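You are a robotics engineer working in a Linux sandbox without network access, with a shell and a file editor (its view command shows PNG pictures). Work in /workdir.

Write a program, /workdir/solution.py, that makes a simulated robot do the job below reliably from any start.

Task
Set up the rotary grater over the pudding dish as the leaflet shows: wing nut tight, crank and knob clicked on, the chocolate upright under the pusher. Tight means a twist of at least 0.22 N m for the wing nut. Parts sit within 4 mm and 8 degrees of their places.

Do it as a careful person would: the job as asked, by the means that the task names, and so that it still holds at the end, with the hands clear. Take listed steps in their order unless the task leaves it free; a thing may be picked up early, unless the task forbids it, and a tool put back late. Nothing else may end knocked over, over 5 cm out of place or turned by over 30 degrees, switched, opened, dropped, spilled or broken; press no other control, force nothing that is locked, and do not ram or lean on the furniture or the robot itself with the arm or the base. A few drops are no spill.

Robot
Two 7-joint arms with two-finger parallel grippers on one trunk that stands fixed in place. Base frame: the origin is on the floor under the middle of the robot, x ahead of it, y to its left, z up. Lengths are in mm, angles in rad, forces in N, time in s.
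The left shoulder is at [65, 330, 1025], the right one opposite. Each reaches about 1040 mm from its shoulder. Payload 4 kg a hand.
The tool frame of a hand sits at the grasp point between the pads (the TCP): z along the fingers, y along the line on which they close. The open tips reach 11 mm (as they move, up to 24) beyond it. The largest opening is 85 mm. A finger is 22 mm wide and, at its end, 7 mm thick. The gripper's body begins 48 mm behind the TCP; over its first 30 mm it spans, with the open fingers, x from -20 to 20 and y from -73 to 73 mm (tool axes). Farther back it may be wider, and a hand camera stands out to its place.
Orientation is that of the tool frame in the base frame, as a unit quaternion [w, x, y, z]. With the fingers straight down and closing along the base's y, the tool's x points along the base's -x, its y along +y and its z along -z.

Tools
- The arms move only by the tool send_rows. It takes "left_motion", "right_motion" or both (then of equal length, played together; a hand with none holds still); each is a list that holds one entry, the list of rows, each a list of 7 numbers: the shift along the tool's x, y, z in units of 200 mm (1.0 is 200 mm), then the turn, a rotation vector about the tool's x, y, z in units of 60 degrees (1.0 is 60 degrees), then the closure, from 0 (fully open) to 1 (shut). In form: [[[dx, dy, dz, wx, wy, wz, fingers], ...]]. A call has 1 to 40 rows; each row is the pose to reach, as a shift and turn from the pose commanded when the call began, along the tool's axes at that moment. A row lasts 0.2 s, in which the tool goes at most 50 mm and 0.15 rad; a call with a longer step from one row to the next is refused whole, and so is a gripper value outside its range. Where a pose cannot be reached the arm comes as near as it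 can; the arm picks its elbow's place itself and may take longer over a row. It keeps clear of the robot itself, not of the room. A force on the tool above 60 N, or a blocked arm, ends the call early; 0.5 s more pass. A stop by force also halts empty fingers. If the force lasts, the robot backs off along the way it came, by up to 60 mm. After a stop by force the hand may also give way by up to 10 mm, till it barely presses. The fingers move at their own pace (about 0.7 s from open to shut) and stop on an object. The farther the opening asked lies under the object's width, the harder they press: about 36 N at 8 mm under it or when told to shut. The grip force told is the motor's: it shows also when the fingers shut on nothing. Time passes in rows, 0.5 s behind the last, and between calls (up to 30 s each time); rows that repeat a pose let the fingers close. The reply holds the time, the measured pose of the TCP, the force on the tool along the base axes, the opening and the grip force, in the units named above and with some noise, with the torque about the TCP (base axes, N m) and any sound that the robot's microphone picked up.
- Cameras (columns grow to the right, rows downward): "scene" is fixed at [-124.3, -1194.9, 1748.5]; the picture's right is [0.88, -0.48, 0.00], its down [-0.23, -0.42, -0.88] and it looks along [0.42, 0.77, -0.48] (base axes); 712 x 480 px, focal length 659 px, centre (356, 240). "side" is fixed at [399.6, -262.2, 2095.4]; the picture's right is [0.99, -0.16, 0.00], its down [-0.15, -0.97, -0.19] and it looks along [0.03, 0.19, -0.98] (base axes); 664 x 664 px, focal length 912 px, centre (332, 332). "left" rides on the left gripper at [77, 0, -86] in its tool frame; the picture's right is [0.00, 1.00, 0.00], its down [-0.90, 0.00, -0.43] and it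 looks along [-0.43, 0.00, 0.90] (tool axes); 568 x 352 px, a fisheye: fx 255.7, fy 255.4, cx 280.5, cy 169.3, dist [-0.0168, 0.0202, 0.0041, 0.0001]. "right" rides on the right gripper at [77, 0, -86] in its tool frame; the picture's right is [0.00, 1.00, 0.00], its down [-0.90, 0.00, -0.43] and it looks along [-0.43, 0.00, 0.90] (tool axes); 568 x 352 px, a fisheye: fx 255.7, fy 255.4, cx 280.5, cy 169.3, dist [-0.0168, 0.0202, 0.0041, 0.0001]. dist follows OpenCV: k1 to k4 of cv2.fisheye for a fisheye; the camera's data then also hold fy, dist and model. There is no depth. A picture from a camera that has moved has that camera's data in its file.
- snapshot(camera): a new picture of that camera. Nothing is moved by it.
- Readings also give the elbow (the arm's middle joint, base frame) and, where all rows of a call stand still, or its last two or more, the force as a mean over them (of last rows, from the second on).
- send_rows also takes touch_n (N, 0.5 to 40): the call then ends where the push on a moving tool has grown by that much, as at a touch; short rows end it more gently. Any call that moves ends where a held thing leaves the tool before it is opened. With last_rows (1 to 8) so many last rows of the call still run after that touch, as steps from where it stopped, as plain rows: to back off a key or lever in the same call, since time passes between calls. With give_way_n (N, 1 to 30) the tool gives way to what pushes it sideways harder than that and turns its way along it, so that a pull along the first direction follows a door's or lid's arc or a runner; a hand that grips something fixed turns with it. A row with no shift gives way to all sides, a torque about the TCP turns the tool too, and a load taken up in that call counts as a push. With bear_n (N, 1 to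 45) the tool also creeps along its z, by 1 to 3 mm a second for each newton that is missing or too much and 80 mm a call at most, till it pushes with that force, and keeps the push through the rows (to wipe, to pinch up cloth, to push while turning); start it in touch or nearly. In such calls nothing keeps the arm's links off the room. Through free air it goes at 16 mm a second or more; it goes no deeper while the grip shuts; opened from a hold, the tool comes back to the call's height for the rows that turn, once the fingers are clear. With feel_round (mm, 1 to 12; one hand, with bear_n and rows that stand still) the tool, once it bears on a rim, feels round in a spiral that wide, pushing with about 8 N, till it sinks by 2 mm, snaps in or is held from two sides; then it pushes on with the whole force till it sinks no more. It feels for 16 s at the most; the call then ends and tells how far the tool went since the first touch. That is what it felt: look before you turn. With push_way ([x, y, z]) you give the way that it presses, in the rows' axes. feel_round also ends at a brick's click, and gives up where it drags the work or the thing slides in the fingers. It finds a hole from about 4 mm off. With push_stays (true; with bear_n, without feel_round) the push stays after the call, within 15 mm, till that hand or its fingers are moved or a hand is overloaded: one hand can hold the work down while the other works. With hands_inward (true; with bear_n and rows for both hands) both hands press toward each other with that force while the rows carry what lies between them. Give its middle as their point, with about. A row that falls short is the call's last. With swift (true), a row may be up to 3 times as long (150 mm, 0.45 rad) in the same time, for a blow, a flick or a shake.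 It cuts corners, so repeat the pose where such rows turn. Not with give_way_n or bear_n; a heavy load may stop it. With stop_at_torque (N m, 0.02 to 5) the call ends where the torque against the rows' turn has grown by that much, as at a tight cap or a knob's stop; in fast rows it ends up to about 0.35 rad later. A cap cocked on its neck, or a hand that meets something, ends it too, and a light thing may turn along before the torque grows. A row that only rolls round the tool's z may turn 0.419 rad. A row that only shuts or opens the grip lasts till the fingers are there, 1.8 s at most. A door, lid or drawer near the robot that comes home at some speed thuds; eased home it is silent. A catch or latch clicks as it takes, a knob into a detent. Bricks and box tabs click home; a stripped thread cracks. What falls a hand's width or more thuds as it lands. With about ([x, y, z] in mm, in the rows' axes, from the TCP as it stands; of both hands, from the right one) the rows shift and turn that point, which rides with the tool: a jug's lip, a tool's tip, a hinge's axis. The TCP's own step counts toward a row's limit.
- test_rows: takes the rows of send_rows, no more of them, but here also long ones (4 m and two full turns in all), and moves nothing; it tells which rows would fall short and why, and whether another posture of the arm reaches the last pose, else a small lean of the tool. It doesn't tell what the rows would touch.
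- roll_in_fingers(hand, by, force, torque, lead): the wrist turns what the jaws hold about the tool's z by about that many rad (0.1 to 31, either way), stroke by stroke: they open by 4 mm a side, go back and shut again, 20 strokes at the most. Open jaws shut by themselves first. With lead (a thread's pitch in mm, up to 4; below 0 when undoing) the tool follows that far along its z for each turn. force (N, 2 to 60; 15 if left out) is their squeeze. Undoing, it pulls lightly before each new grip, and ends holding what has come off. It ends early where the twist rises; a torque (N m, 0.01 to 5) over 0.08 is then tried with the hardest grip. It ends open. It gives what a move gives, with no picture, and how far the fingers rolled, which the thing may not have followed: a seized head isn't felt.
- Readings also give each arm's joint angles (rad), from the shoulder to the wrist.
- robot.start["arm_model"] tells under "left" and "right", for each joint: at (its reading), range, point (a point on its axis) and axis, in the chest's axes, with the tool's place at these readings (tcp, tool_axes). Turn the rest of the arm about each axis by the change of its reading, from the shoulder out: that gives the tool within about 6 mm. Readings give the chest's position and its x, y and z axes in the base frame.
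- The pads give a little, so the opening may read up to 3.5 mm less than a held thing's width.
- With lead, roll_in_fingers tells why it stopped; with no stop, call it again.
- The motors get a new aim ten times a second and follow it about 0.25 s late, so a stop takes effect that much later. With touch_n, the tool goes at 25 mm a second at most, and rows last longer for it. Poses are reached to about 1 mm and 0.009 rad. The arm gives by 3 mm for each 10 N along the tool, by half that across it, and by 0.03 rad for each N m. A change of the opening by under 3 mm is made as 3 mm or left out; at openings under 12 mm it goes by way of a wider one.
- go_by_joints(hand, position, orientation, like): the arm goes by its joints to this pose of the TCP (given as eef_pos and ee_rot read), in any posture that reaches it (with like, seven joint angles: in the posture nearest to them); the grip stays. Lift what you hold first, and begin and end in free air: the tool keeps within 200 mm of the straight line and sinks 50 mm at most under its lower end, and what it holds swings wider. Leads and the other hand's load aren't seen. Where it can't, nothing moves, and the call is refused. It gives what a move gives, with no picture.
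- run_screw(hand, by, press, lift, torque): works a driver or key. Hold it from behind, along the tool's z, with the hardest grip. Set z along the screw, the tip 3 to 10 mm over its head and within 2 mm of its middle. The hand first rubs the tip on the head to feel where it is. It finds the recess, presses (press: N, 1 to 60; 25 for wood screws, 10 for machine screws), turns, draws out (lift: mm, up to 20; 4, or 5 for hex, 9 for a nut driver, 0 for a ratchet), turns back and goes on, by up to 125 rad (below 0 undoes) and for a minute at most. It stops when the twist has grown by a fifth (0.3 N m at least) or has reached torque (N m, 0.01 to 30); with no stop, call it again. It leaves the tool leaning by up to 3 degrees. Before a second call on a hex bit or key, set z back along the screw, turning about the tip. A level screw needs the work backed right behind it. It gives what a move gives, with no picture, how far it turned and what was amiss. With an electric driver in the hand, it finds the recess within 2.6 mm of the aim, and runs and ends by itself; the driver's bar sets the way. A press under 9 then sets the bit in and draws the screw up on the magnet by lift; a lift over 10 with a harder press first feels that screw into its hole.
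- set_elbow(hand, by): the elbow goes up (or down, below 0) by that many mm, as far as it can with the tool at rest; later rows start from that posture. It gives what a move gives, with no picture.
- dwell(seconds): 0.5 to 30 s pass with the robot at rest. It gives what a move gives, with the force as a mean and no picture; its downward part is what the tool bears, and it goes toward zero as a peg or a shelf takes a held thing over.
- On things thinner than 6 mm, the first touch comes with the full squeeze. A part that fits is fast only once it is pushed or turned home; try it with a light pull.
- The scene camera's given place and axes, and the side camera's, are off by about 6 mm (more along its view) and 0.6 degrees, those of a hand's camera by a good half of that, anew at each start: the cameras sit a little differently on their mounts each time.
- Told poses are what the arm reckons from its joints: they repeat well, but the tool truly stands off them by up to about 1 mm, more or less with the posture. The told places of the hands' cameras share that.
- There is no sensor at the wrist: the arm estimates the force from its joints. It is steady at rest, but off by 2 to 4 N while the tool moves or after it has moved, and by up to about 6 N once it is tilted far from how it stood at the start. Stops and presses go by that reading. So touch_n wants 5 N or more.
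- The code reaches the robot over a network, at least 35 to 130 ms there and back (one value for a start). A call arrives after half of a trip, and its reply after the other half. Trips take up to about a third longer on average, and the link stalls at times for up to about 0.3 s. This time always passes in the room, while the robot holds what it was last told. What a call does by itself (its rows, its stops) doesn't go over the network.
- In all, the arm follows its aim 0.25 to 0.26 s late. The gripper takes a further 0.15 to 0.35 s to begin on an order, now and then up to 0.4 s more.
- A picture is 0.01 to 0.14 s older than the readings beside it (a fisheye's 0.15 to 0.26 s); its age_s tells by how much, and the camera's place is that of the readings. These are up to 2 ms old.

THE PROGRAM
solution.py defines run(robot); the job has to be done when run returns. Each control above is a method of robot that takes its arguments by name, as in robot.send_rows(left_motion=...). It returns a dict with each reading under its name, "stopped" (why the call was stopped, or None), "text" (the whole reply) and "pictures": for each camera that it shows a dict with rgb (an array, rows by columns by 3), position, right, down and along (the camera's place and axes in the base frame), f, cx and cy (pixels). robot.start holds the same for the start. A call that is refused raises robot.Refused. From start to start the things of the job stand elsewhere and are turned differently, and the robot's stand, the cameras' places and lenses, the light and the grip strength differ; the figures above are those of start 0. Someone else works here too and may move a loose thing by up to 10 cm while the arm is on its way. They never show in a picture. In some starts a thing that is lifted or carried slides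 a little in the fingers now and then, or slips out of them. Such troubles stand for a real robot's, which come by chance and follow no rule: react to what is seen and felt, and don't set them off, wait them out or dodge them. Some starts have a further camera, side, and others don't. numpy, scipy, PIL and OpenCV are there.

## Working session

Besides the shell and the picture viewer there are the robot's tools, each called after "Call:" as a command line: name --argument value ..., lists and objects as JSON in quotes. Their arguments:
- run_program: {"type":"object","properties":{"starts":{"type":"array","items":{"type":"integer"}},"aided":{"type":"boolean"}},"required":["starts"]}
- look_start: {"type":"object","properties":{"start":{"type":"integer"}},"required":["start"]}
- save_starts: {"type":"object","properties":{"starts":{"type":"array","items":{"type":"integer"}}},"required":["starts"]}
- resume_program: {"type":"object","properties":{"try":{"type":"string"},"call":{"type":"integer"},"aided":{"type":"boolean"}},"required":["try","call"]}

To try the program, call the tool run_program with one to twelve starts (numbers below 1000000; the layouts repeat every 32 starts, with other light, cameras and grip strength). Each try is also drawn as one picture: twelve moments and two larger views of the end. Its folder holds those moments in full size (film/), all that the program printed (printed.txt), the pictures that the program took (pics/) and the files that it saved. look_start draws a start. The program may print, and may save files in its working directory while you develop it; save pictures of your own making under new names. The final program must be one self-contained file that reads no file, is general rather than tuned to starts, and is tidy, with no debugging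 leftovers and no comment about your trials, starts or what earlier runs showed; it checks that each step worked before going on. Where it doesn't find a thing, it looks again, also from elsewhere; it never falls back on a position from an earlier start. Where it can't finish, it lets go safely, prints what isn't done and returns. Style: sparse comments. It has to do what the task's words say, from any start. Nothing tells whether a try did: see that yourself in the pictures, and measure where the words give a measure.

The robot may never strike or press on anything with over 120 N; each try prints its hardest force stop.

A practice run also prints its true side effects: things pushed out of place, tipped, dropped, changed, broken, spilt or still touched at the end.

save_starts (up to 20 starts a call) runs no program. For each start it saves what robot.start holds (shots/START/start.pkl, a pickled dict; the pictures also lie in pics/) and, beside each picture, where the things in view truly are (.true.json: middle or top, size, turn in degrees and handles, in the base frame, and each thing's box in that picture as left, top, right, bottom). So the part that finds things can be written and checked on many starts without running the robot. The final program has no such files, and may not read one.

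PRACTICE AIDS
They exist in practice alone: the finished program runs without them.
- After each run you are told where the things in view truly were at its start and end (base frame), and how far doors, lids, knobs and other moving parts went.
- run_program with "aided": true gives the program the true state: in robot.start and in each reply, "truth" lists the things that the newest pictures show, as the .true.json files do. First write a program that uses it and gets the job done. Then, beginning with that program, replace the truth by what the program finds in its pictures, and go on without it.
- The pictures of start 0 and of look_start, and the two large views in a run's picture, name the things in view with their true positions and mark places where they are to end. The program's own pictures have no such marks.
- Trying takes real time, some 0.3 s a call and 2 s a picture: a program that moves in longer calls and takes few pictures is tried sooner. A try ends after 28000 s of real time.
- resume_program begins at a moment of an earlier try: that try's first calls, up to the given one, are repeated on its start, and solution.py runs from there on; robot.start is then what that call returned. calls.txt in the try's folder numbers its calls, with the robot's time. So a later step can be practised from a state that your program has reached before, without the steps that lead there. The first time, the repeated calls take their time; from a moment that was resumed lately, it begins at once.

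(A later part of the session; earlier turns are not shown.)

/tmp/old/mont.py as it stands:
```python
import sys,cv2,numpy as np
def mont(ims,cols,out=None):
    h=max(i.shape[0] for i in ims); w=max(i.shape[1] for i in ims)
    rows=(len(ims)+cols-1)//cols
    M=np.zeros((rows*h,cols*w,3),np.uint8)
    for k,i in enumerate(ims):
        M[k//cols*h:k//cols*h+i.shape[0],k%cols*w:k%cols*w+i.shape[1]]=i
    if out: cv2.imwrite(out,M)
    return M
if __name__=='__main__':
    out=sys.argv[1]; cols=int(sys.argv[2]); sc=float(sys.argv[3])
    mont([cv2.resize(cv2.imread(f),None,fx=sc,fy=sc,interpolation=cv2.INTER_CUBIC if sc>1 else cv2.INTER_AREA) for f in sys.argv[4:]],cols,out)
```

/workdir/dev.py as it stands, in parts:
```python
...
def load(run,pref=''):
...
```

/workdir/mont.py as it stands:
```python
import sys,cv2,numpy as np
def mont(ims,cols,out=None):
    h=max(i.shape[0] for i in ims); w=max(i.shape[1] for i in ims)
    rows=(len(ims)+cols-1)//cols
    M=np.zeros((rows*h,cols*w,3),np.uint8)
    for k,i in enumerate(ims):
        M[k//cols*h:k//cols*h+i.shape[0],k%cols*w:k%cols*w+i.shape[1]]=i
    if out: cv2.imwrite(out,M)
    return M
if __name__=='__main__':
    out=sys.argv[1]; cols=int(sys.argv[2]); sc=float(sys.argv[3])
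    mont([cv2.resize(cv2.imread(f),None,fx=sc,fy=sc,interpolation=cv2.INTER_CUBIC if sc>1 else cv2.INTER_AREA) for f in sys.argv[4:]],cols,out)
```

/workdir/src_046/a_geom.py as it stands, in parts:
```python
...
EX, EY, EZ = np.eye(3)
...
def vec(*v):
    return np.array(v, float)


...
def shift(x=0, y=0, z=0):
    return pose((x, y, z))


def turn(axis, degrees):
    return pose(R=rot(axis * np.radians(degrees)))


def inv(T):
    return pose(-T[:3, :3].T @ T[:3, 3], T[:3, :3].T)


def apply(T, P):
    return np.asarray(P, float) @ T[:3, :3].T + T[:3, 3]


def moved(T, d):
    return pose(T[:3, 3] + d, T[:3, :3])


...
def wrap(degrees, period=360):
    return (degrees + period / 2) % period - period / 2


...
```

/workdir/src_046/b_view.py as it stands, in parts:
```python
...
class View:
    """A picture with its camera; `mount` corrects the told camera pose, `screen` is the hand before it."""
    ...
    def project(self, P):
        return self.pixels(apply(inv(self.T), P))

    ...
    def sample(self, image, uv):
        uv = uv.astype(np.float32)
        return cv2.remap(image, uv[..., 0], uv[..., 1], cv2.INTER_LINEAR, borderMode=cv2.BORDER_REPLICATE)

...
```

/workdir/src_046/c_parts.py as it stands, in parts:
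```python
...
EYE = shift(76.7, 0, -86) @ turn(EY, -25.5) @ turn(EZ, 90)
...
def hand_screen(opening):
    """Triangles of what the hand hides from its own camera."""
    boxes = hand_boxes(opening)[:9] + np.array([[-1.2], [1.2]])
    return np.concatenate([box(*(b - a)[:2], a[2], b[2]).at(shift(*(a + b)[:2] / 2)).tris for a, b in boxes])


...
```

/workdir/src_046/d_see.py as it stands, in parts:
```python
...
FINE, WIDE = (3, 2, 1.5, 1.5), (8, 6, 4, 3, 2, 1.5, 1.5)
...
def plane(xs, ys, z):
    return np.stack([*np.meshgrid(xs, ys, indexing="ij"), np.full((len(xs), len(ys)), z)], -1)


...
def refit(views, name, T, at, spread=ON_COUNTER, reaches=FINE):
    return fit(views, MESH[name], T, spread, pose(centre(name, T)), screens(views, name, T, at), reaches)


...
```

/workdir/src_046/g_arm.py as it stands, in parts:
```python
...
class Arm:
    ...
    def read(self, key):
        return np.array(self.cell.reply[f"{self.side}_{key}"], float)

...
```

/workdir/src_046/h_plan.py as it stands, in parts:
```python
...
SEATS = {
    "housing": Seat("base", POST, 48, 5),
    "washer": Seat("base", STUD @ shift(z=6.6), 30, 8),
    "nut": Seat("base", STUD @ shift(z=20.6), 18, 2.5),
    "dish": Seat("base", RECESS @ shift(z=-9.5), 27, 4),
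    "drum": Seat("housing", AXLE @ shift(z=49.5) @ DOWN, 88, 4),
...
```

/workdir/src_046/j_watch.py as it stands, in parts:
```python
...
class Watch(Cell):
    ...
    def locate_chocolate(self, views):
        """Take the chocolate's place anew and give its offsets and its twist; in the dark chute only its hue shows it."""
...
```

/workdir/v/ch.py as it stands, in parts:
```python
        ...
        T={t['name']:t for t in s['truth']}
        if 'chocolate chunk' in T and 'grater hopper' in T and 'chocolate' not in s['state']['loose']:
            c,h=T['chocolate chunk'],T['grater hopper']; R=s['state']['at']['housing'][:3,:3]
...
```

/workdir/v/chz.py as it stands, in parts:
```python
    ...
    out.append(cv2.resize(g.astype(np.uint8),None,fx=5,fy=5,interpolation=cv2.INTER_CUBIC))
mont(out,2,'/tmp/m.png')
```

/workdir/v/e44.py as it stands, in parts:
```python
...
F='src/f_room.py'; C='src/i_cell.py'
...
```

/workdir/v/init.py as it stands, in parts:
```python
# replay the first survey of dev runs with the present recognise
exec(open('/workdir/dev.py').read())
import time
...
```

```bash
cd /workdir && cat dev.py | head -70; sed -n 1,120p src/b_view.py; grep -n "def look_at" -A32 src/i_cell.py
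```

```text
import glob,pickle,json,sys
for f in sorted(glob.glob('/workdir/src/[a-z]_*.py')): exec(compile(open(f).read(),f,'exec'))
from mont import mont
np.set_printoptions(precision=2,suppress=True,linewidth=160)
def step6(d): return pose(d[:3],rot(np.asarray(d[3:])/57.3))
def overlay(v,items,c=None,w=120,out=360,gam=0.7,screens=()):
    if c is None: c=v.project(apply(items[0][1],(items[0][0].tris.reshape(-1,3).min(0)+items[0][0].tris.reshape(-1,3).max(0))/2))
    sc=out/w
    M=np.array([[sc,0,out/2-sc*c[0]],[0,sc,out/2-sc*c[1]]])
    im=cv2.warpAffine(np.ascontiguousarray(v.pic['rgb'][...,::-1]),M,(out,out),flags=cv2.INTER_CUBIC)
    im=(255*(im/255.)**gam).astype(np.uint8)
    for m,T in items:
        idx,s,n,o=v.edge_points(m,T,screens,step=max(1,5/sc))
        P=m.edges[idx,0]+s*(m.edges[idx,1]-m.edges[idx,0])
        for q,oo in zip(v.project(apply(T,P))*sc+M[:,2],o):
            cv2.circle(im,(int(q[0]*16),int(q[1]*16)),10,(0,255,0) if oo else (255,255,0),-1,cv2.LINE_AA,4)
    return im
def shapefit(views,build,p0,fixed=(),iters=(6,4,3,2,2,1.5,1.5),mount=None,prior=3.,quiet=False,screens=()):
    """build(p)->(mesh,T); p dict; keys m0..m5 = mount of all views"""
    p=dict(p0); keys=[k for k in p if k not in fixed]
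    def setm(p):
        if 'm0' in p:
            for v in views: v.mount=step6([p[f'm{i}'] for i in range(6)])
    for reach in iters:
        setm(p); m,T=build(p); obs=[]
        for v in views:
            idx,s,n,o=v.edge_points(m,T,screens)
            if len(idx)==0: continue
            P=m.edges[idx,0]+s*(m.edges[idx,1]-m.edges[idx,0]); uv=v.project(apply(T,P))
            d,st=v.find_edges(uv,n,reach); obs.append((v,idx,s,n,uv+d[:,None]*n,st/(st+5)))
        def res(p):
            setm(p); m,T=build(p)
            return np.concatenate([((v.project(apply(T,m.edges[idx,0]+s*(m.edges[idx,1]-m.edges[idx,0])))-q)*n).sum(1) for v,idx,s,n,q,w in obs])
        w0=np.concatenate([o[-1] for o in obs]); r=res(p)
        J=np.stack([(res({**p,k:p[k]+0.01})-r)/0.01 for k in keys],1); dx=np.zeros(len(keys))
        off=np.array([p[k]-p0[k] for k in keys])
        for _ in range(6):
            e=r+J@dx; w=w0/(1+(e/(0.25*reach))**2)**2
            H=J.T@(J*w[:,None])+np.eye(len(keys))*10/prior**2
            dx=-np.linalg.solve(H,J.T@(w*r)+off*10/prior**2)
        for k,d in zip(keys,dx): p[k]+=d
    setm(p)
    if not quiet: print('n',len(r),'med',np.median(abs(e)).round(2),{k:round(float(v),2) for k,v in p.items()})
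    return p
def load(run,pref=''):
    run=str(run); d=glob.glob(f'/workdir/runs/{int(run.split(":")[0]):03d}_start{run.split(":")[1] if ":" in run else "*"}')[0]
    if glob.glob(d+'/shots.pkl'): S=pickle.load(open(d+'/shots.pkl','rb'))
    else:
        S=[]
        with open(d+'/log.pkl','rb') as f:
            while f.peek(1): S.append(pickle.load(f))
    def mk(s):
        c=s['cam']
        return View(s['pic'],s.get('mount'),apply(s[c],hand_screen(s['op'][c=='right'])) if c in('left','right') else None)
    return [(s,mk(s)) for s in S if s['tag'].startswith(pref)]
def start(s): return pickle.load(open(f'/workdir/shots/{s}/start.pkl','rb'))
def truth(s):
    T={}
    for f in glob.glob(f'/workdir/shots/{s}/pics/*.true.json'):
        for t in json.load(open(f))['things']: T[t['name']]=t
    return T
def stand(s):
    T=truth(s)
    for n,c in (('small burner cap',(569,-452)),('fridge door',(311,531)),('oven mode dial',(335,-429)),('front left knob',(443,-524))):
        if n in T: return np.array(T[n]['centre'][:2])-c
    return {2:vec(50,50),25:vec(50,100)}[s]
def rectify(v,x0,x1,y0,y1,z=900,res=1.):
    X,Y=np.meshgrid(np.arange(x1,x0,-res),np.arange(y1,y0,-res),indexing='ij')
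    P=np.stack([X,Y,0*X+z],-1); uv=v.project(P); ok=v.shows(uv,1)&(apply(inv(v.T),P)[...,2]>0)
    return (v.sample(v.rgb,uv)*ok[...,None])[...,::-1].astype(np.uint8).copy()


# ---------------------------------------------------------------- pictures

class View:
    """A picture with its camera; `mount` corrects the told camera pose, `screen` is the hand before it."""

    def __init__(self, pic, mount=None, screen=None):
        self.pic, self.screen = pic, screen
        R = np.c_[pic["right"], pic["down"], pic["along"]]
        self.told = pose(pic["position"], Rotation.from_matrix(R).as_matrix())
        self.mount = np.eye(4) if mount is None else mount
        self.rgb = pic["rgb"].astype(np.float32)
        r, g, b = self.rgb.transpose(2, 0, 1)
        light = cv2.GaussianBlur((r + g + b) / 3, (0, 0), 0.6)
        tint = [cv2.GaussianBlur(c, (0, 0), 0.8) for c in (1.2 * (r - g), 2.0 * (g - b))]
        self.channels = np.dstack([light, *tint]) * (100 / np.percentile(light[light > 8], 75))

    @property
    def T(self):
        return self.told @ self.mount

    def pixels(self, C):
        """Picture coordinates of points in the camera's frame."""
        p = self.pic
        x, y, z = np.moveaxis(C, -1, 0)
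        if p.get("model") == "fisheye":
            r = np.hypot(x, y) + 1e-9
            t = np.arctan2(r, z)
            k, t2 = p["dist"], t * t
            scale = t * (1 + t2 * (k[0] + t2 * (k[1] + t2 * (k[2] + t2 * k[3])))) / r
        else:
            scale = 1 / np.maximum(z, 1e-3)
        return np.stack([p["cx"] + p["f"] * x * scale, p["cy"] + p.get("fy", p["f"]) * y * scale], -1)

    def project(self, P):
        return self.pixels(apply(inv(self.T), P))

    def shows(self, uv, margin=4):
        h, w = self.rgb.shape[:2]
        u, v = uv[..., 0], uv[..., 1]
        ok = (u > margin) & (u < w - 1 - margin) & (v > margin) & (v < h - 1 - margin)
        if self.pic.get("model") == "fisheye":
            ok &= np.hypot(u - self.pic["cx"], v - self.pic["cy"]) < 0.47 * w - margin
        return ok

    @cached_property
    def behind_hand(self):
        mask = np.zeros(self.rgb.shape[:2], np.uint8)
        for corners in self.project(self.screen):
            cv2.fillConvexPoly(mask, corners.round().astype(np.int32), 1)
        return cv2.dilate(mask, np.ones((9, 9), np.uint8))

    def blind(self, points):
        """The pixels that show the hand, or the things that these points cover."""
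        mask, uv = np.zeros_like(self.behind_hand), self.project(points)
        u, v = uv[self.shows(uv, 0)].round().astype(int).T
        mask[v, u] = 1
        return self.behind_hand | cv2.erode(cv2.dilate(mask, np.ones((13, 13), np.uint8)), np.ones((9, 9), np.uint8))

    def sees(self, uv, blind=None):
        """Which places of the picture show what lies beyond the hand."""
        return self.shows(uv) & (self.sample(self.behind_hand if blind is None else blind, uv) == 0)

    def sample(self, image, uv):
        uv = uv.astype(np.float32)
        return cv2.remap(image, uv[..., 0], uv[..., 1], cv2.INTER_LINEAR, borderMode=cv2.BORDER_REPLICATE)

    def edge_points(self, mesh, T, screens=(), step=2.5):
        """Visible edge points of the mesh at T: edge index, place along it, picture normal, is it an outline."""
        M = inv(self.T) @ T
        eye = inv(M)[:3, 3]
        sight = unit(eye - mesh.edges.mean(1))
        facing = (mesh.normals * sight[:, None]).sum(2)
        outline = (facing[:, 0] > 0) != (facing[:, 1] > 0)
        crease = (facing.min(1) > 0) & ((mesh.normals[:, 0] * mesh.normals[:, 1]).sum(1) < 0.8)
        idx = np.flatnonzero(outline | crease)
        ends = self.pixels(apply(M, mesh.edges[idx]))
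        total = np.r_[0, np.cumsum(np.minimum(np.linalg.norm(ends[:, 1] - ends[:, 0], axis=1), 600))]
        at = np.arange(step / 2, total[-1], step)
        k = np.searchsorted(total, at) - 1
        idx, s = idx[k], ((at - total[k]) / np.diff(total)[k])[:, None]
        a, b = mesh.edges[idx, 0], mesh.edges[idx, 1]
        P = a + s * (b - a)
        uv = self.pixels(apply(M, P))
        way = unit(self.pixels(apply(M, P + 0.2 * unit(b - a))) - uv)
        normal = np.c_[way[:, 1], -way[:, 0]]
        out = unit(mesh.normals[idx].sum(1))
        normal *= np.sign(((self.pixels(apply(M, P + 0.2 * out)) - uv) * normal).sum(1) + 1e-12)[:, None]
        keep = self.shows(uv)
        if keep.any():
            keep &= ~hidden(P + 0.15 * out, mesh.tris, eye)
        for tris in screens:
            if keep.any():
                keep &= ~hidden(apply(T, P), tris, self.T[:3, 3])
        return idx[keep], s[keep], normal[keep], outline[idx[keep]]

    def find_edges(self, uv, normal, reach, span):
        """Offset along each normal of the likeliest edge, looking `span` pixels to both sides, and its strength."""
        steps = np.arange(-reach - 1, reach + 1.01, 0.5)
        line = uv[:, None] + steps[None, :, None] * normal[:, None]
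        side = (np.c_[-normal[:, 1], normal[:, 0]] * span[:, None])[:, None]
        profile = sum(self.sample(self.channels, line + k * side) for k in np.linspace(-1, 1, 5)) / 5
        slope = np.linalg.norm(profile[:, 2:] - profile[:, :-2], axis=2)
        mid = slope[:, 1:-1]
        peak = (mid >= slope[:, :-2]) & (mid >= slope[:, 2:])
        best = (peak * mid / (mid + 8) * np.exp(-0.5 * (steps[2:-2] / (0.7 * reach)) ** 2)).argmax(1)
        i = np.arange(len(uv))
        a, b, c = slope[i, best], slope[i, best + 1], slope[i, best + 2]
        fine = np.clip(0.5 * (a - c) / np.minimum(a - 2 * b + c, -1e-6), -0.5, 0.5)
        return steps[2:-2][best] + 0.5 * fine, b * peak[i, best]
123:    def look_at(self, arm, spot, yaw, down, distance):
124-        """A list with the picture, or an empty one if there is no place to take it from."""
125-        _, T, posture = self.viewpoint(arm, spot, yaw, down, distance)
126-        if T is None:
127-            return []
128-        self.travel(arm, T, posture)
129-        return [arm.look()]
130-
131-    def survey(self, arm, stops):
132-        self.park(self.other(arm))
133-        arm.open_to(85)
134-        return [view for x, y, yaw in stops for view in self.look_at(arm, self.on_counter(x, y), yaw, 85, 290)]
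135-
136-    def look_closely(self, spot, yaw=0, down=70):
137-        """As look_at, from near, with the arm that gets there more easily."""
138-        distance = max(170, (COUNTER + 172 - spot[2]) / np.sin(np.radians(down)))
139-        arm = min(self.arms, key=lambda a: self.viewpoint(a, spot, yaw, down, distance)[0] + 10 * self.parked(a))
140-        self.park(self.other(arm))
141-        arm.open_to(85)
142-        return self.look_at(arm, spot, yaw, down, distance)
```

```bash
cd /workdir && cat > v/chset.py <<'EOF'
exec(open('/workdir/dev.py').read())
out=[]
for d in sorted(glob.glob('runs/04[0245]_start*')):
    S=[]
    try:
        with open(d+'/log.pkl','rb') as f:
            while f.peek(1): S.append(pickle.load(f))
    except Exception: continue
    i=0
    while i<len(S)-4:
        g=S[i:i+5]; n=[int(s['tag'].split('@')[1]) for s in g]
        if n==list(range(n[0],n[0]+5)) and 'chocolate' in g[0]['tag']:
            T={t['name']:t for s in g for t in s['truth'] or []}
            at=g[0]['state']['at']; c=g[0]['cam']
            if 'chocolate chunk' in T and 'grater hopper' in T:
                ch,h=T['chocolate chunk'],T['grater hopper']
                tw=wrap(ch['yaw']-h['yaw'],90)
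                out.append(dict(key=d[5:]+'@'+str(n[0]),pics=[s['pic'] for s in g],mount=g[0]['mount'],screen=apply(g[0][c],hand_screen(85)),at=at,true=np.r_[((vec(*ch['centre'])-h['centre'])@at['housing'][:3,:3])[:2],tw],tilt=ch['tilt']))
            i+=5
        else: i+=1
U={80:((465,-16,-94),(488,-15,-94),(490,-14,-94)),81:((496,-18,-89),(518,-15,-89),(518,-13,-5)),82:((588,-114,-91),(609,-111,89),(608,-111,89)),83:((491,-15,-90),(513,-12,-90),(512,-11,-89)),
84:((544,72,-89),(566,75,-89),(566,75,1)),85:((463,-29,-100),(485,-30,-100),(485,-29,-110)),86:((480,-15,-89),(502,-12,90),(500,-14,-90)),87:((507,-26,-92),(529,-24,-92),(530,-25,-3)),
88:((541,36,-90),(563,39,90),(561,40,0)),89:((553,39,-94),(575,40,86),(575,42,-5)),90:((464,38,-90),(486,41,-90),(484,42,86)),91:((543,-15,-90),(566,-12,-90),(567,-16,180))}
for s,(ho,h,c) in U.items():
    D=f'runs/046_start{s}/pics/'; F=sorted(glob.glob(D+'*.png')); N=[int(f.split('/')[-1][:3]) for f in F]
    k=[i for i in range(len(N)-4) if N[i:i+5]==list(range(N[i],N[i]+10,2))][-1]
    pics=[]
    for f in F[k:k+5]:
        p=json.load(open(f[:-3]+'json')); p['rgb']=cv2.imread(f)[...,::-1].copy(); pics.append(p)
    v=View(pics[0]); H=shift(h[0],h[1],918)@turn(EZ,ho[2])
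    at=dict(housing=H,hopper=H@SEATS['hopper'].pose); screen=apply(v.told@inv(EYE),hand_screen(85)); v.screen=screen
    for _ in range(2):
        T=refit([v],'hopper',at['hopper'],at,vec(3,3,0.3,0.1,0.1,1),WIDE).pose
        at=dict(hopper=T,housing=T@inv(SEATS['hopper'].pose))
    at['chocolate']=at['housing']@shift(z=112.7)
    out.append(dict(key=f'046_start{s}',pics=pics,mount=None,screen=screen,at=at,true=np.r_[(vec(c[0]-h[0],c[1]-h[1],0)@H[:3,:3])[:2],wrap(c[2]-h[2],90)],tilt=0))
pickle.dump(out,open('/tmp/chset.pkl','wb')); print(len(out))
EOF
timeout 550 ./py v/chset.py
cat > v/cheval.py <<'EOF'
exec(open('/workdir/dev.py').read())
D=pickle.load(open('/tmp/chset.pkl','rb'))
class W: pass
E=[];ims=[]
for d in D:
    views=[View(p,d['mount'],d['screen']) for p in d['pics']]
    w=W(); w.at=dict(d['at'])
    r=np.array(Watch.locate_chocolate(w,views)); E.append(r-d['true'])
    print(d['key'].ljust(20),d['true'],r,r-d['true'],d['tilt'])
    top=w.at['chocolate']@shift(-r[0],-r[1],30)
    P=apply(top,plane(np.arange(-20,20,0.2),np.arange(-20,20,0.2),0))
    im=np.mean([v.sample(v.rgb,v.project(P)) for v in views],0); m=np.median(im[70:130,70:130])
    im=(np.clip(im/(m*2.5),0,1)*255).astype(np.uint8)[...,::-1].copy(); cv2.putText(im,f'{m:.0f} {d["true"].round()}',(2,12),0,0.4,(255,0,0))
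    ims.append(im)
print(np.mean(E,0),np.std(E,0))
mont(ims,8,'/tmp/m.png')
EOF
./py v/cheval.py
```

```text
12
046_start80          [-1.14  1.93  0.  ] [-1.97  1.53 -0.41] [-0.84 -0.39 -0.41] 0
046_start81          [-2.    0.03 -6.  ] [-1.43  1.1  -4.01] [0.57 1.07 1.99] 0
046_start82          [ 0.02 -1.    0.  ] [-1.5  -2.    0.34] [-1.52 -1.    0.34] 0
046_start83          [-1. -1.  1.] [-0.5  -1.5  -0.13] [ 0.5  -0.5  -1.13] 0
046_start84          [0. 0. 0.] [-2.   -3.   -0.92] [-2.   -3.   -0.92] 0
046_start85          [ -0.98  -0.17 -10.  ] [-4.52 -0.92 -0.74] [-3.53 -0.75  9.26] 0
046_start86          [ 1.96 -2.03  0.  ] [ 2.03 -1.96  0.27] [0.07 0.07 0.27] 0
046_start87          [ 0.96  1.03 -1.  ] [1.5  1.5  0.14] [0.54 0.47 1.14] 0
046_start88          [-1. -2.  0.] [-1.   -2.   -1.08] [ 0.    0.   -1.08] 0
046_start89          [-2.   -0.14 -1.  ] [-4.53  1.92 -0.48] [-2.54  2.06  0.52] 0
046_start90          [-1. -2. -4.] [-1.13 -2.44 -3.36] [-0.13 -0.44  0.64] 0
046_start91          [4. 1. 0.] [ 2.51 -0.46 -1.05] [-1.49 -1.46 -1.05] 0
[-0.86 -0.32  0.8 ] [1.29 1.21 2.72]
```

View /tmp/m.png

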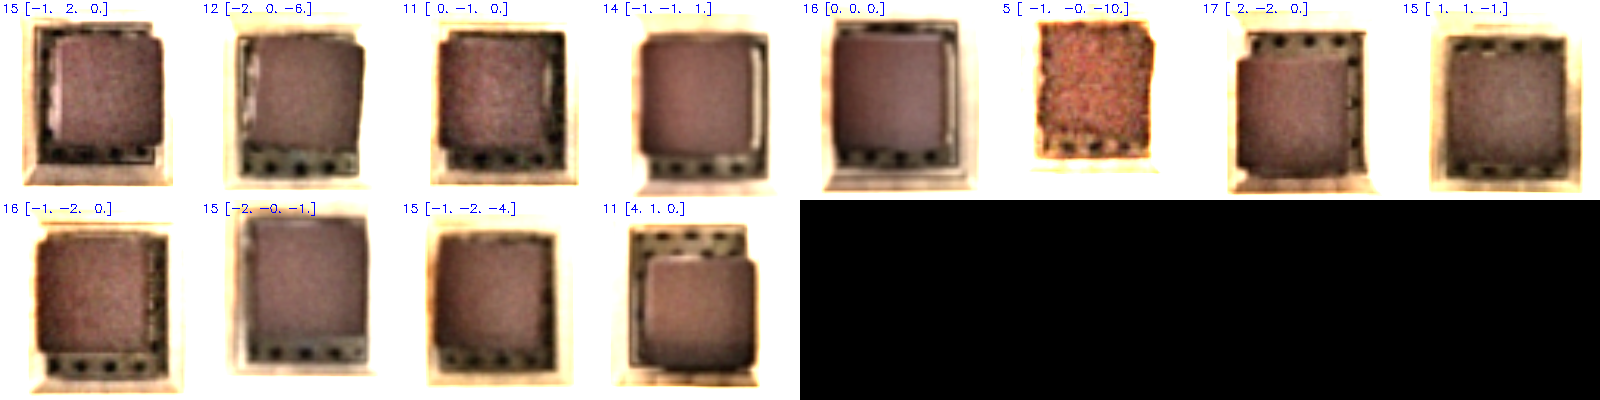

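```bash
cd /workdir && sed -i 's/n==list(range(n\[0\],n\[0\]+5))/n==list(range(n[0],n[0]+10,2))/' v/chset.py && ./py - <<'EOF'
s=open('/workdir/v/chset.py').read()
s=s.replace("""    for _ in range(2):
        T=refit([v],'hopper',at['hopper'],at,vec(3,3,0.3,0.1,0.1,1),WIDE).pose
""","""    for _ in range(2):
        T=max((refit([v],'hopper',moved(at['hopper'],vec(a,b,0)),{},vec(3,3,0.3,0.1,0.1,1),WIDE) for a in (-3,0,3) for b in (-3,0,3)),key=share).pose
""")
open('/workdir/v/chset.py','w').write(s)
EOF
timeout 550 ./py v/chset.py; ./py v/cheval.py; grep -n "def look" -A8 src/g_arm.py; grep -n "def viewpoint" -A22 src/i_cell.py
```

```text
34
040_start19@504      [-1.99 -1.01 -1.  ] [-1.52 -0.97 -1.23] [ 0.48  0.04 -0.23] 3
040_start2@707       [-1.97 -3.02  0.  ] [-2.53 -1.96 -0.91] [-0.57  1.07 -0.91] 1
040_start9@737       [-1.02 -0.98  3.  ] [-1.45 -1.55  2.4 ] [-0.42 -0.58 -0.6 ] 3
042_start11@594      [0.01 1.   5.  ] [0.43 1.03 4.56] [ 0.42  0.03 -0.44] 4
042_start12@576      [-0.85 -2.07  0.  ] [-1.54 -2.47 -0.7 ] [-0.7 -0.4 -0.7] 5
042_start16@653      [ 1.99  0.18 -1.  ] [ 0.51  0.49 -1.51] [-1.48  0.31 -0.51] 1
042_start17@624      [ 0. -0.  0.] [ 0.5  -0.02 -1.36] [ 0.5  -0.02 -1.36] 2
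042_start22@484      [ 1.98 -1.03  0.  ] [ 1.21 -3.   -1.7 ] [-0.77 -1.97 -1.7 ] 6
042_start29@561      [-0.97  0.26  0.  ] [-0.47 -2.01  1.18] [ 0.5  -2.27  1.18] 7
042_start5@613       [-0.16 -1.99  4.  ] [-0.43 -2.02  1.77] [-0.27 -0.02 -2.23] 178
044_start20@466      [-2.03 -0.94  0.  ] [-2.53 -1.46 -2.24] [-0.5  -0.51 -2.24] 0
044_start3@689       [ 0.1 -1.   0. ] [-1.03 -1.98 -0.88] [-1.14 -0.99 -0.88] 6
044_start6@626       [-2.    0.08 -4.  ] [-1.49  0.18 -4.79] [ 0.51  0.1  -0.79] 2
045_start1@607       [-2.97 -1.08  9.  ] [-2.86 -1.36  7.94] [ 0.11 -0.27 -1.06] 3
045_start1@727       [-0.02  1.    0.  ] [-0.95  1.05 -2.34] [-0.92  0.05 -2.34] 5
045_start11@740      [1.01 0.99 0.  ] [-0.02  1.    0.3 ] [-1.03  0.01  0.3 ] 3
045_start13@725      [-0.02 -2.    1.  ] [-1.46 -2.53 -0.29] [-1.44 -0.53 -1.29] 2
045_start14@500      [-1.99 -1.01  6.  ] [-1.77 -1.76  6.12] [ 0.22 -0.75  0.12] 6
045_start14@614      [ 0. -1.  0.] [ 1.   -3.    0.68] [ 1.   -2.    0.68] 7
045_start18@588      [-1.06  2.98  1.  ] [-1.5  1.5  0.6] [-0.44 -1.48 -0.4 ] 2
045_start7@681       [ 0.79 -2.09  0.  ] [ 0.5  -2.5   0.56] [-0.29 -0.41  0.56] 3
045_start9@820       [-0. -0.  0.] [-2.   -1.    0.77] [-2.   -1.    0.77] 5
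046_start80          [-1.14  1.93  0.  ] [-1.95  1.57 -0.5 ] [-0.81 -0.36 -0.5 ] 0
046_start81          [-2.    0.03 -6.  ] [-1.43  1.1  -4.05] [0.57 1.07 1.95] 0
046_start82          [ 0.02 -1.    0.  ] [-1.03 -1.98  0.48] [-1.05 -0.98  0.48] 0
046_start83          [-1. -1.  1.] [-0.5  -1.5  -0.17] [ 0.5  -0.5  -1.17] 0
046_start84          [0. 0. 0.] [-2.   -3.   -0.92] [-2.   -3.   -0.92] 0
046_start85          [ -0.98  -0.17 -10.  ] [-4.5 -1.  -0.7] [-3.52 -0.83  9.3 ] 0
046_start86          [ 1.96 -2.03  0.  ] [ 2.03 -1.96  0.36] [0.07 0.07 0.36] 0
046_start87          [ 0.96  1.03 -1.  ] [1.5  1.5  0.17] [0.54 0.47 1.17] 0
046_start88          [-1. -2.  0.] [-1.   -2.   -1.07] [ 0.    0.   -1.07] 0
046_start89          [-2.   -0.14 -1.  ] [-1.    2.   -0.65] [1.   2.14 0.35] 0
046_start90          [-1. -2. -4.] [-1.13 -2.44 -3.35] [-0.13 -0.44  0.65] 0
046_start91          [4. 1. 0.] [ 2.51 -0.46 -1.07] [-1.49 -1.46 -1.07] 0
[-0.43 -0.45 -0.13] [0.97 0.98 1.93]
94:    def look(self):
95-        self.cell.call("dwell", seconds=0.5)
96-        return self.view(self.cell.robot.snapshot(camera=self.side))
109:    def viewpoint(self, arm, spot, yaw, down, distance):
110-        """(cost, tool pose, posture) from which the arm sees the spot about as asked, with nothing in between."""
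111-        space, options = self.space(arm), [(np.inf, None, None)]
112-        for turned, steeper, farther in product(range(-180, 180, 30), (0, -20, 20), (0, 50)):
113-            T = aimed(spot, yaw + turned, down + steeper, distance + farther)
114-            sight = spot + np.arange(45, 140, 10)[:, None] * unit((T @ EYE)[:3, 3] - spot)
115-            cost = abs(turned) / 8 + abs(steeper) / 4 + farther / 10
116-            cost += 30 * (distance < 250 and space.things.query(sight)[0].min() < 15)
117-            if cost < min(o[0] for o in options) and T[2, 3] > COUNTER + 50 and space.hand_room(T) > 15:
118-                Q, effort = space.postures(T)
119-                effort = cost + effort + np.linalg.norm(Q - arm.q, axis=1)
120-                options += [(c, T, q) for c, q in zip(effort, Q)]
121-        return min(options, key=lambda o: o[0])
122-
123-    def look_at(self, arm, spot, yaw, down, distance):
124-        """A list with the picture, or an empty one if there is no place to take it from."""
125-        _, T, posture = self.viewpoint(arm, spot, yaw, down, distance)
126-        if T is None:
127-            return []
128-        self.travel(arm, T, posture)
129-        return [arm.look()]
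130-
131-    def survey(self, arm, stops):
```

View /tmp/m.png

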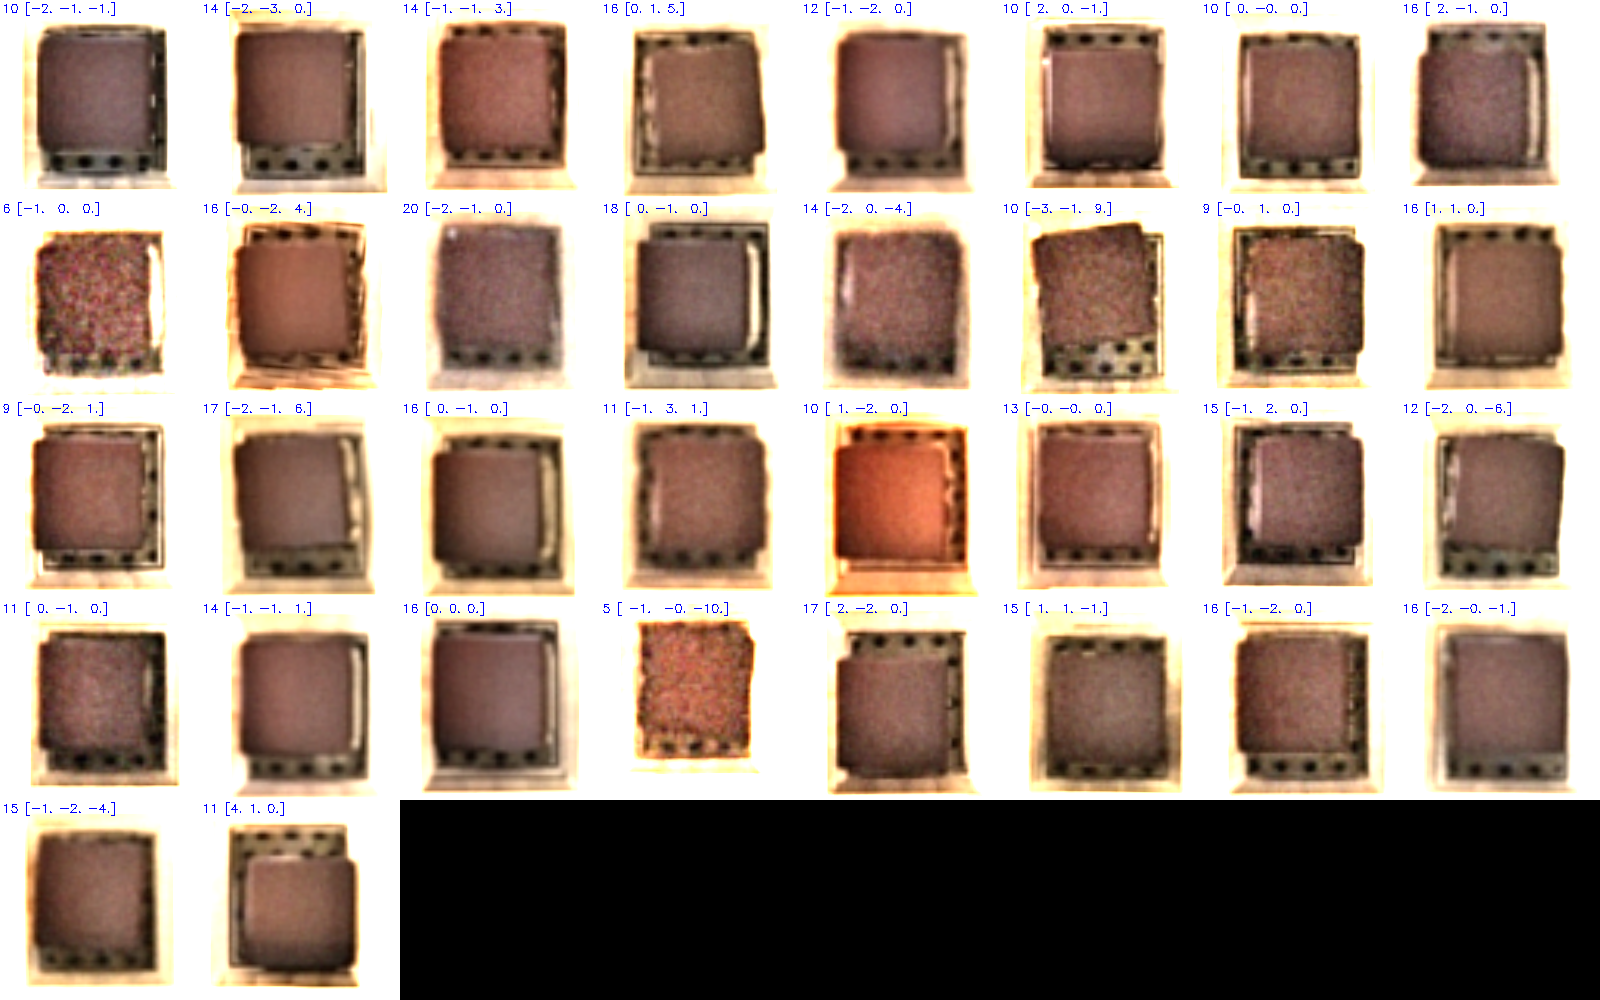

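```bash
cd /workdir && cat > v/chn.py <<'EOF'
exec(open('/workdir/dev.py').read())
D=pickle.load(open('/tmp/chset.pkl','rb'))
class W: pass
for d in D:
    views=[View(p,d['mount'],d['screen']) for p in d['pics']]
    top=d['at']['housing']@SEATS['pusher'].pose
    P=apply(top,plane(np.arange(-6,6.1,0.5),np.arange(-6,6.1,0.5),0))
    C=np.array([v.sample(v.channels,v.project(P)) for v in views])
    hue=C[...,1]-0.6*C[...,2]
    w=W(); w.at=dict(d['at'])
    one=[Watch.locate_chocolate(w,[v]) for v in views]
    print(d['key'].ljust(20),'level',C[...,0].mean().round(1),'grain',(np.std(hue[0]-hue[1])/1.41/C[...,0].mean()).round(2),'single twists',np.round([o[2] for o in one],1),d['true'][2], 'x',np.round([o[0] for o in one],1))
EOF
./py v/chn.py
```

```text
040_start19@504      level 9.2 grain 0.06 single twists [-1.2  0.3 -2.8 -1.7 -0.7] -1.0 x [-2.  -1.5 -2.  -1.5 -1.6]
040_start2@707       level 11.0 grain 0.05 single twists [-0.8 -0.5 -0.2 -1.  -1.6] 0.0 x [-2.5 -3.  -2.5 -2.6 -2.5]
040_start9@737       level 10.9 grain 0.07 single twists [2.8 1.4 3.2 1.6 3.1] 3.0 x [-1.4 -2.  -1.4 -1.9 -1.4]
042_start11@594      level 11.6 grain 0.05 single twists [5.1 4.6 4.4 5.6 2.9] 5.0 x [0.5 0.2 0.4 0.6 0.4]
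042_start12@576      level 10.2 grain 0.04 single twists [-0.3  0.3 -1.1 -1.9 -0.3] 0.0 x [-1.5 -1.5 -1.1 -1.6 -1.5]
042_start16@653      level 8.6 grain 0.06 single twists [-0.2  0.8 -3.2 -3.1 -0.1] -1.0 x [0.5 0.5 0.5 0.5 1. ]
042_start17@624      level 7.5 grain 0.06 single twists [ 1.4 -3.3 -0.8 -0.6 -4.1] 0.0 x [ 0.5 -1.   0.   0.  -0. ]
042_start22@484      level 11.3 grain 0.08 single twists [ 0.2 -2.1 -2.6 -5.9  0.1] 0.0 x [0.9 1.3 1.  2.2 1.6]
042_start29@561      level 5.7 grain 0.28 single twists [-0.   0.2  0.6  5.3 -1. ] 0.0 x [-0.6  0.5 -1.  -0.4 -4.1]
042_start5@613       level 11.4 grain 0.03 single twists [0.  2.9 2.9 0.2 2.6] 4.0 x [-1.  -0.4 -0.4 -0.5 -0.9]
044_start20@466      level 12.6 grain 0.08 single twists [ 0.4 -3.8 -3.6 -2.2 -1.5] 0.0 x [-2.5 -2.6 -3.1 -3.  -3.6]
044_start3@689       level 13.0 grain 0.06 single twists [ 1.4  0.7 -3.6 -1.8 -1.9] 0.0 x [-1.  -0.5 -1.2 -1.5 -1.1]
044_start6@626       level 10.2 grain 0.12 single twists [ -8.  -10.5  -2.   -1.    0.4] -4.0 x [-0.9 -1.  -2.  -2.  -1.5]
045_start1@607       level 9.1 grain 0.14 single twists [7.4 8.3 7.1 8.2 8. ] 9.0 x [-2.9 -3.4 -2.8 -3.3 -2.9]
045_start1@727       level 9.0 grain 0.15 single twists [-2.9 -5.9  0.1 -4.7  3.4] 0.0 x [-0.5  0.1  0.  -0.9 -0. ]
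045_start11@740      level 12.0 grain 0.06 single twists [-1.1  2.8  0.2 -0.4  0.8] 0.0 x [ 0.  -0.  -0.   0.  -0.5]
045_start13@725      level 8.5 grain 0.06 single twists [-0.5  0.9 -0.9 -1.4  1.6] 1.0 x [-1.5 -1.5 -1.5 -1.5 -1.4]
045_start14@500      level 12.1 grain 0.04 single twists [6.9 6.7 4.6 5.7 5.9] 6.0 x [-1.8 -1.3 -1.3 -1.2 -1.8]
045_start14@614      level 11.6 grain 0.04 single twists [ 0.4  2.4  0.8 -0.3 -0.2] 0.0 x [1.  1.2 1.1 1.  1.5]
045_start18@588      level 9.6 grain 0.07 single twists [-0.1  0.6 -0.1  2.4 -0.1] 1.0 x [-1.5 -1.5 -1.6 -1.  -1.5]
045_start7@681       level 9.5 grain 0.06 single twists [1.  0.7 0.7 0.6 0.9] 0.0 x [0.  0.5 0.5 0.  0. ]
045_start9@820       level 10.1 grain 0.07 single twists [-0.9 -1.1  2.4  1.8  0.4] 0.0 x [-2.1 -2.5 -2.  -2.  -2. ]
046_start80          level 11.3 grain 0.11 single twists [-0.9 -1.4  1.5 -0.1 -1.6] 0.0 x [-1.4 -1.9 -2.1 -1.5 -1.9]
046_start81          level 9.0 grain 0.06 single twists [-2.2 -5.4 -3.9 -4.  -5. ] -6.0 x [-1.  -0.9 -2.  -1.4 -1.4]
046_start82          level 8.9 grain 0.1 single twists [-0.3  2.8  1.7 -3.7  2.4] 0.0 x [-1.  -0.4 -0.9 -1.1 -1.4]
046_start83          level 9.5 grain 0.04 single twists [ 0.4 -1.2 -0.3  0.   0.2] 1.0 x [-0.5 -1.  -1.  -0.5 -1. ]
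046_start84          level 11.0 grain 0.04 single twists [-1.1 -1.2 -0.5 -2.5  0.6] 0.0 x [-1.6 -1.6 -1.5 -1.6 -1.9]
046_start85          level 5.0 grain 0.17 single twists [-7.3  1.9 -0.3  3.5 -1.4] -10.0 x [-3.7 -5.  -4.5 -4.5 -4.5]
046_start86          level 11.4 grain 0.07 single twists [ 4.4 -1.  -0.2 -1.6  0.8] 0.0 x [2.1 2.  2.  1.9 2. ]
046_start87          level 10.6 grain 0.08 single twists [ 4.2 -3.7 -1.3  3.4  1.3] -1.0 x [1.4 1.1 2.1 1.4 1.5]
046_start88          level 11.5 grain 0.09 single twists [ 0.4  1.3 -2.4 -2.9 -1.7] 0.0 x [-1.  -1.  -1.1 -1.  -1.1]
046_start89          level 11.5 grain 0.05 single twists [-2.1 -1.7 -1.4  1.3  0.6] -1.0 x [-1.  -1.5 -1.5 -1.  -1.1]
046_start90          level 11.6 grain 0.06 single twists [-3.9 -4.7 -2.7 -1.7 -3.5] -4.0 x [-1.1 -0.7 -0.7 -1.  -0.8]
046_start91          level 9.4 grain 0.05 single twists [ 0.3 -0.8 -0.8 -4.2  0.6] 0.0 x [2.5 2.  2.5 2.1 3. ]
```

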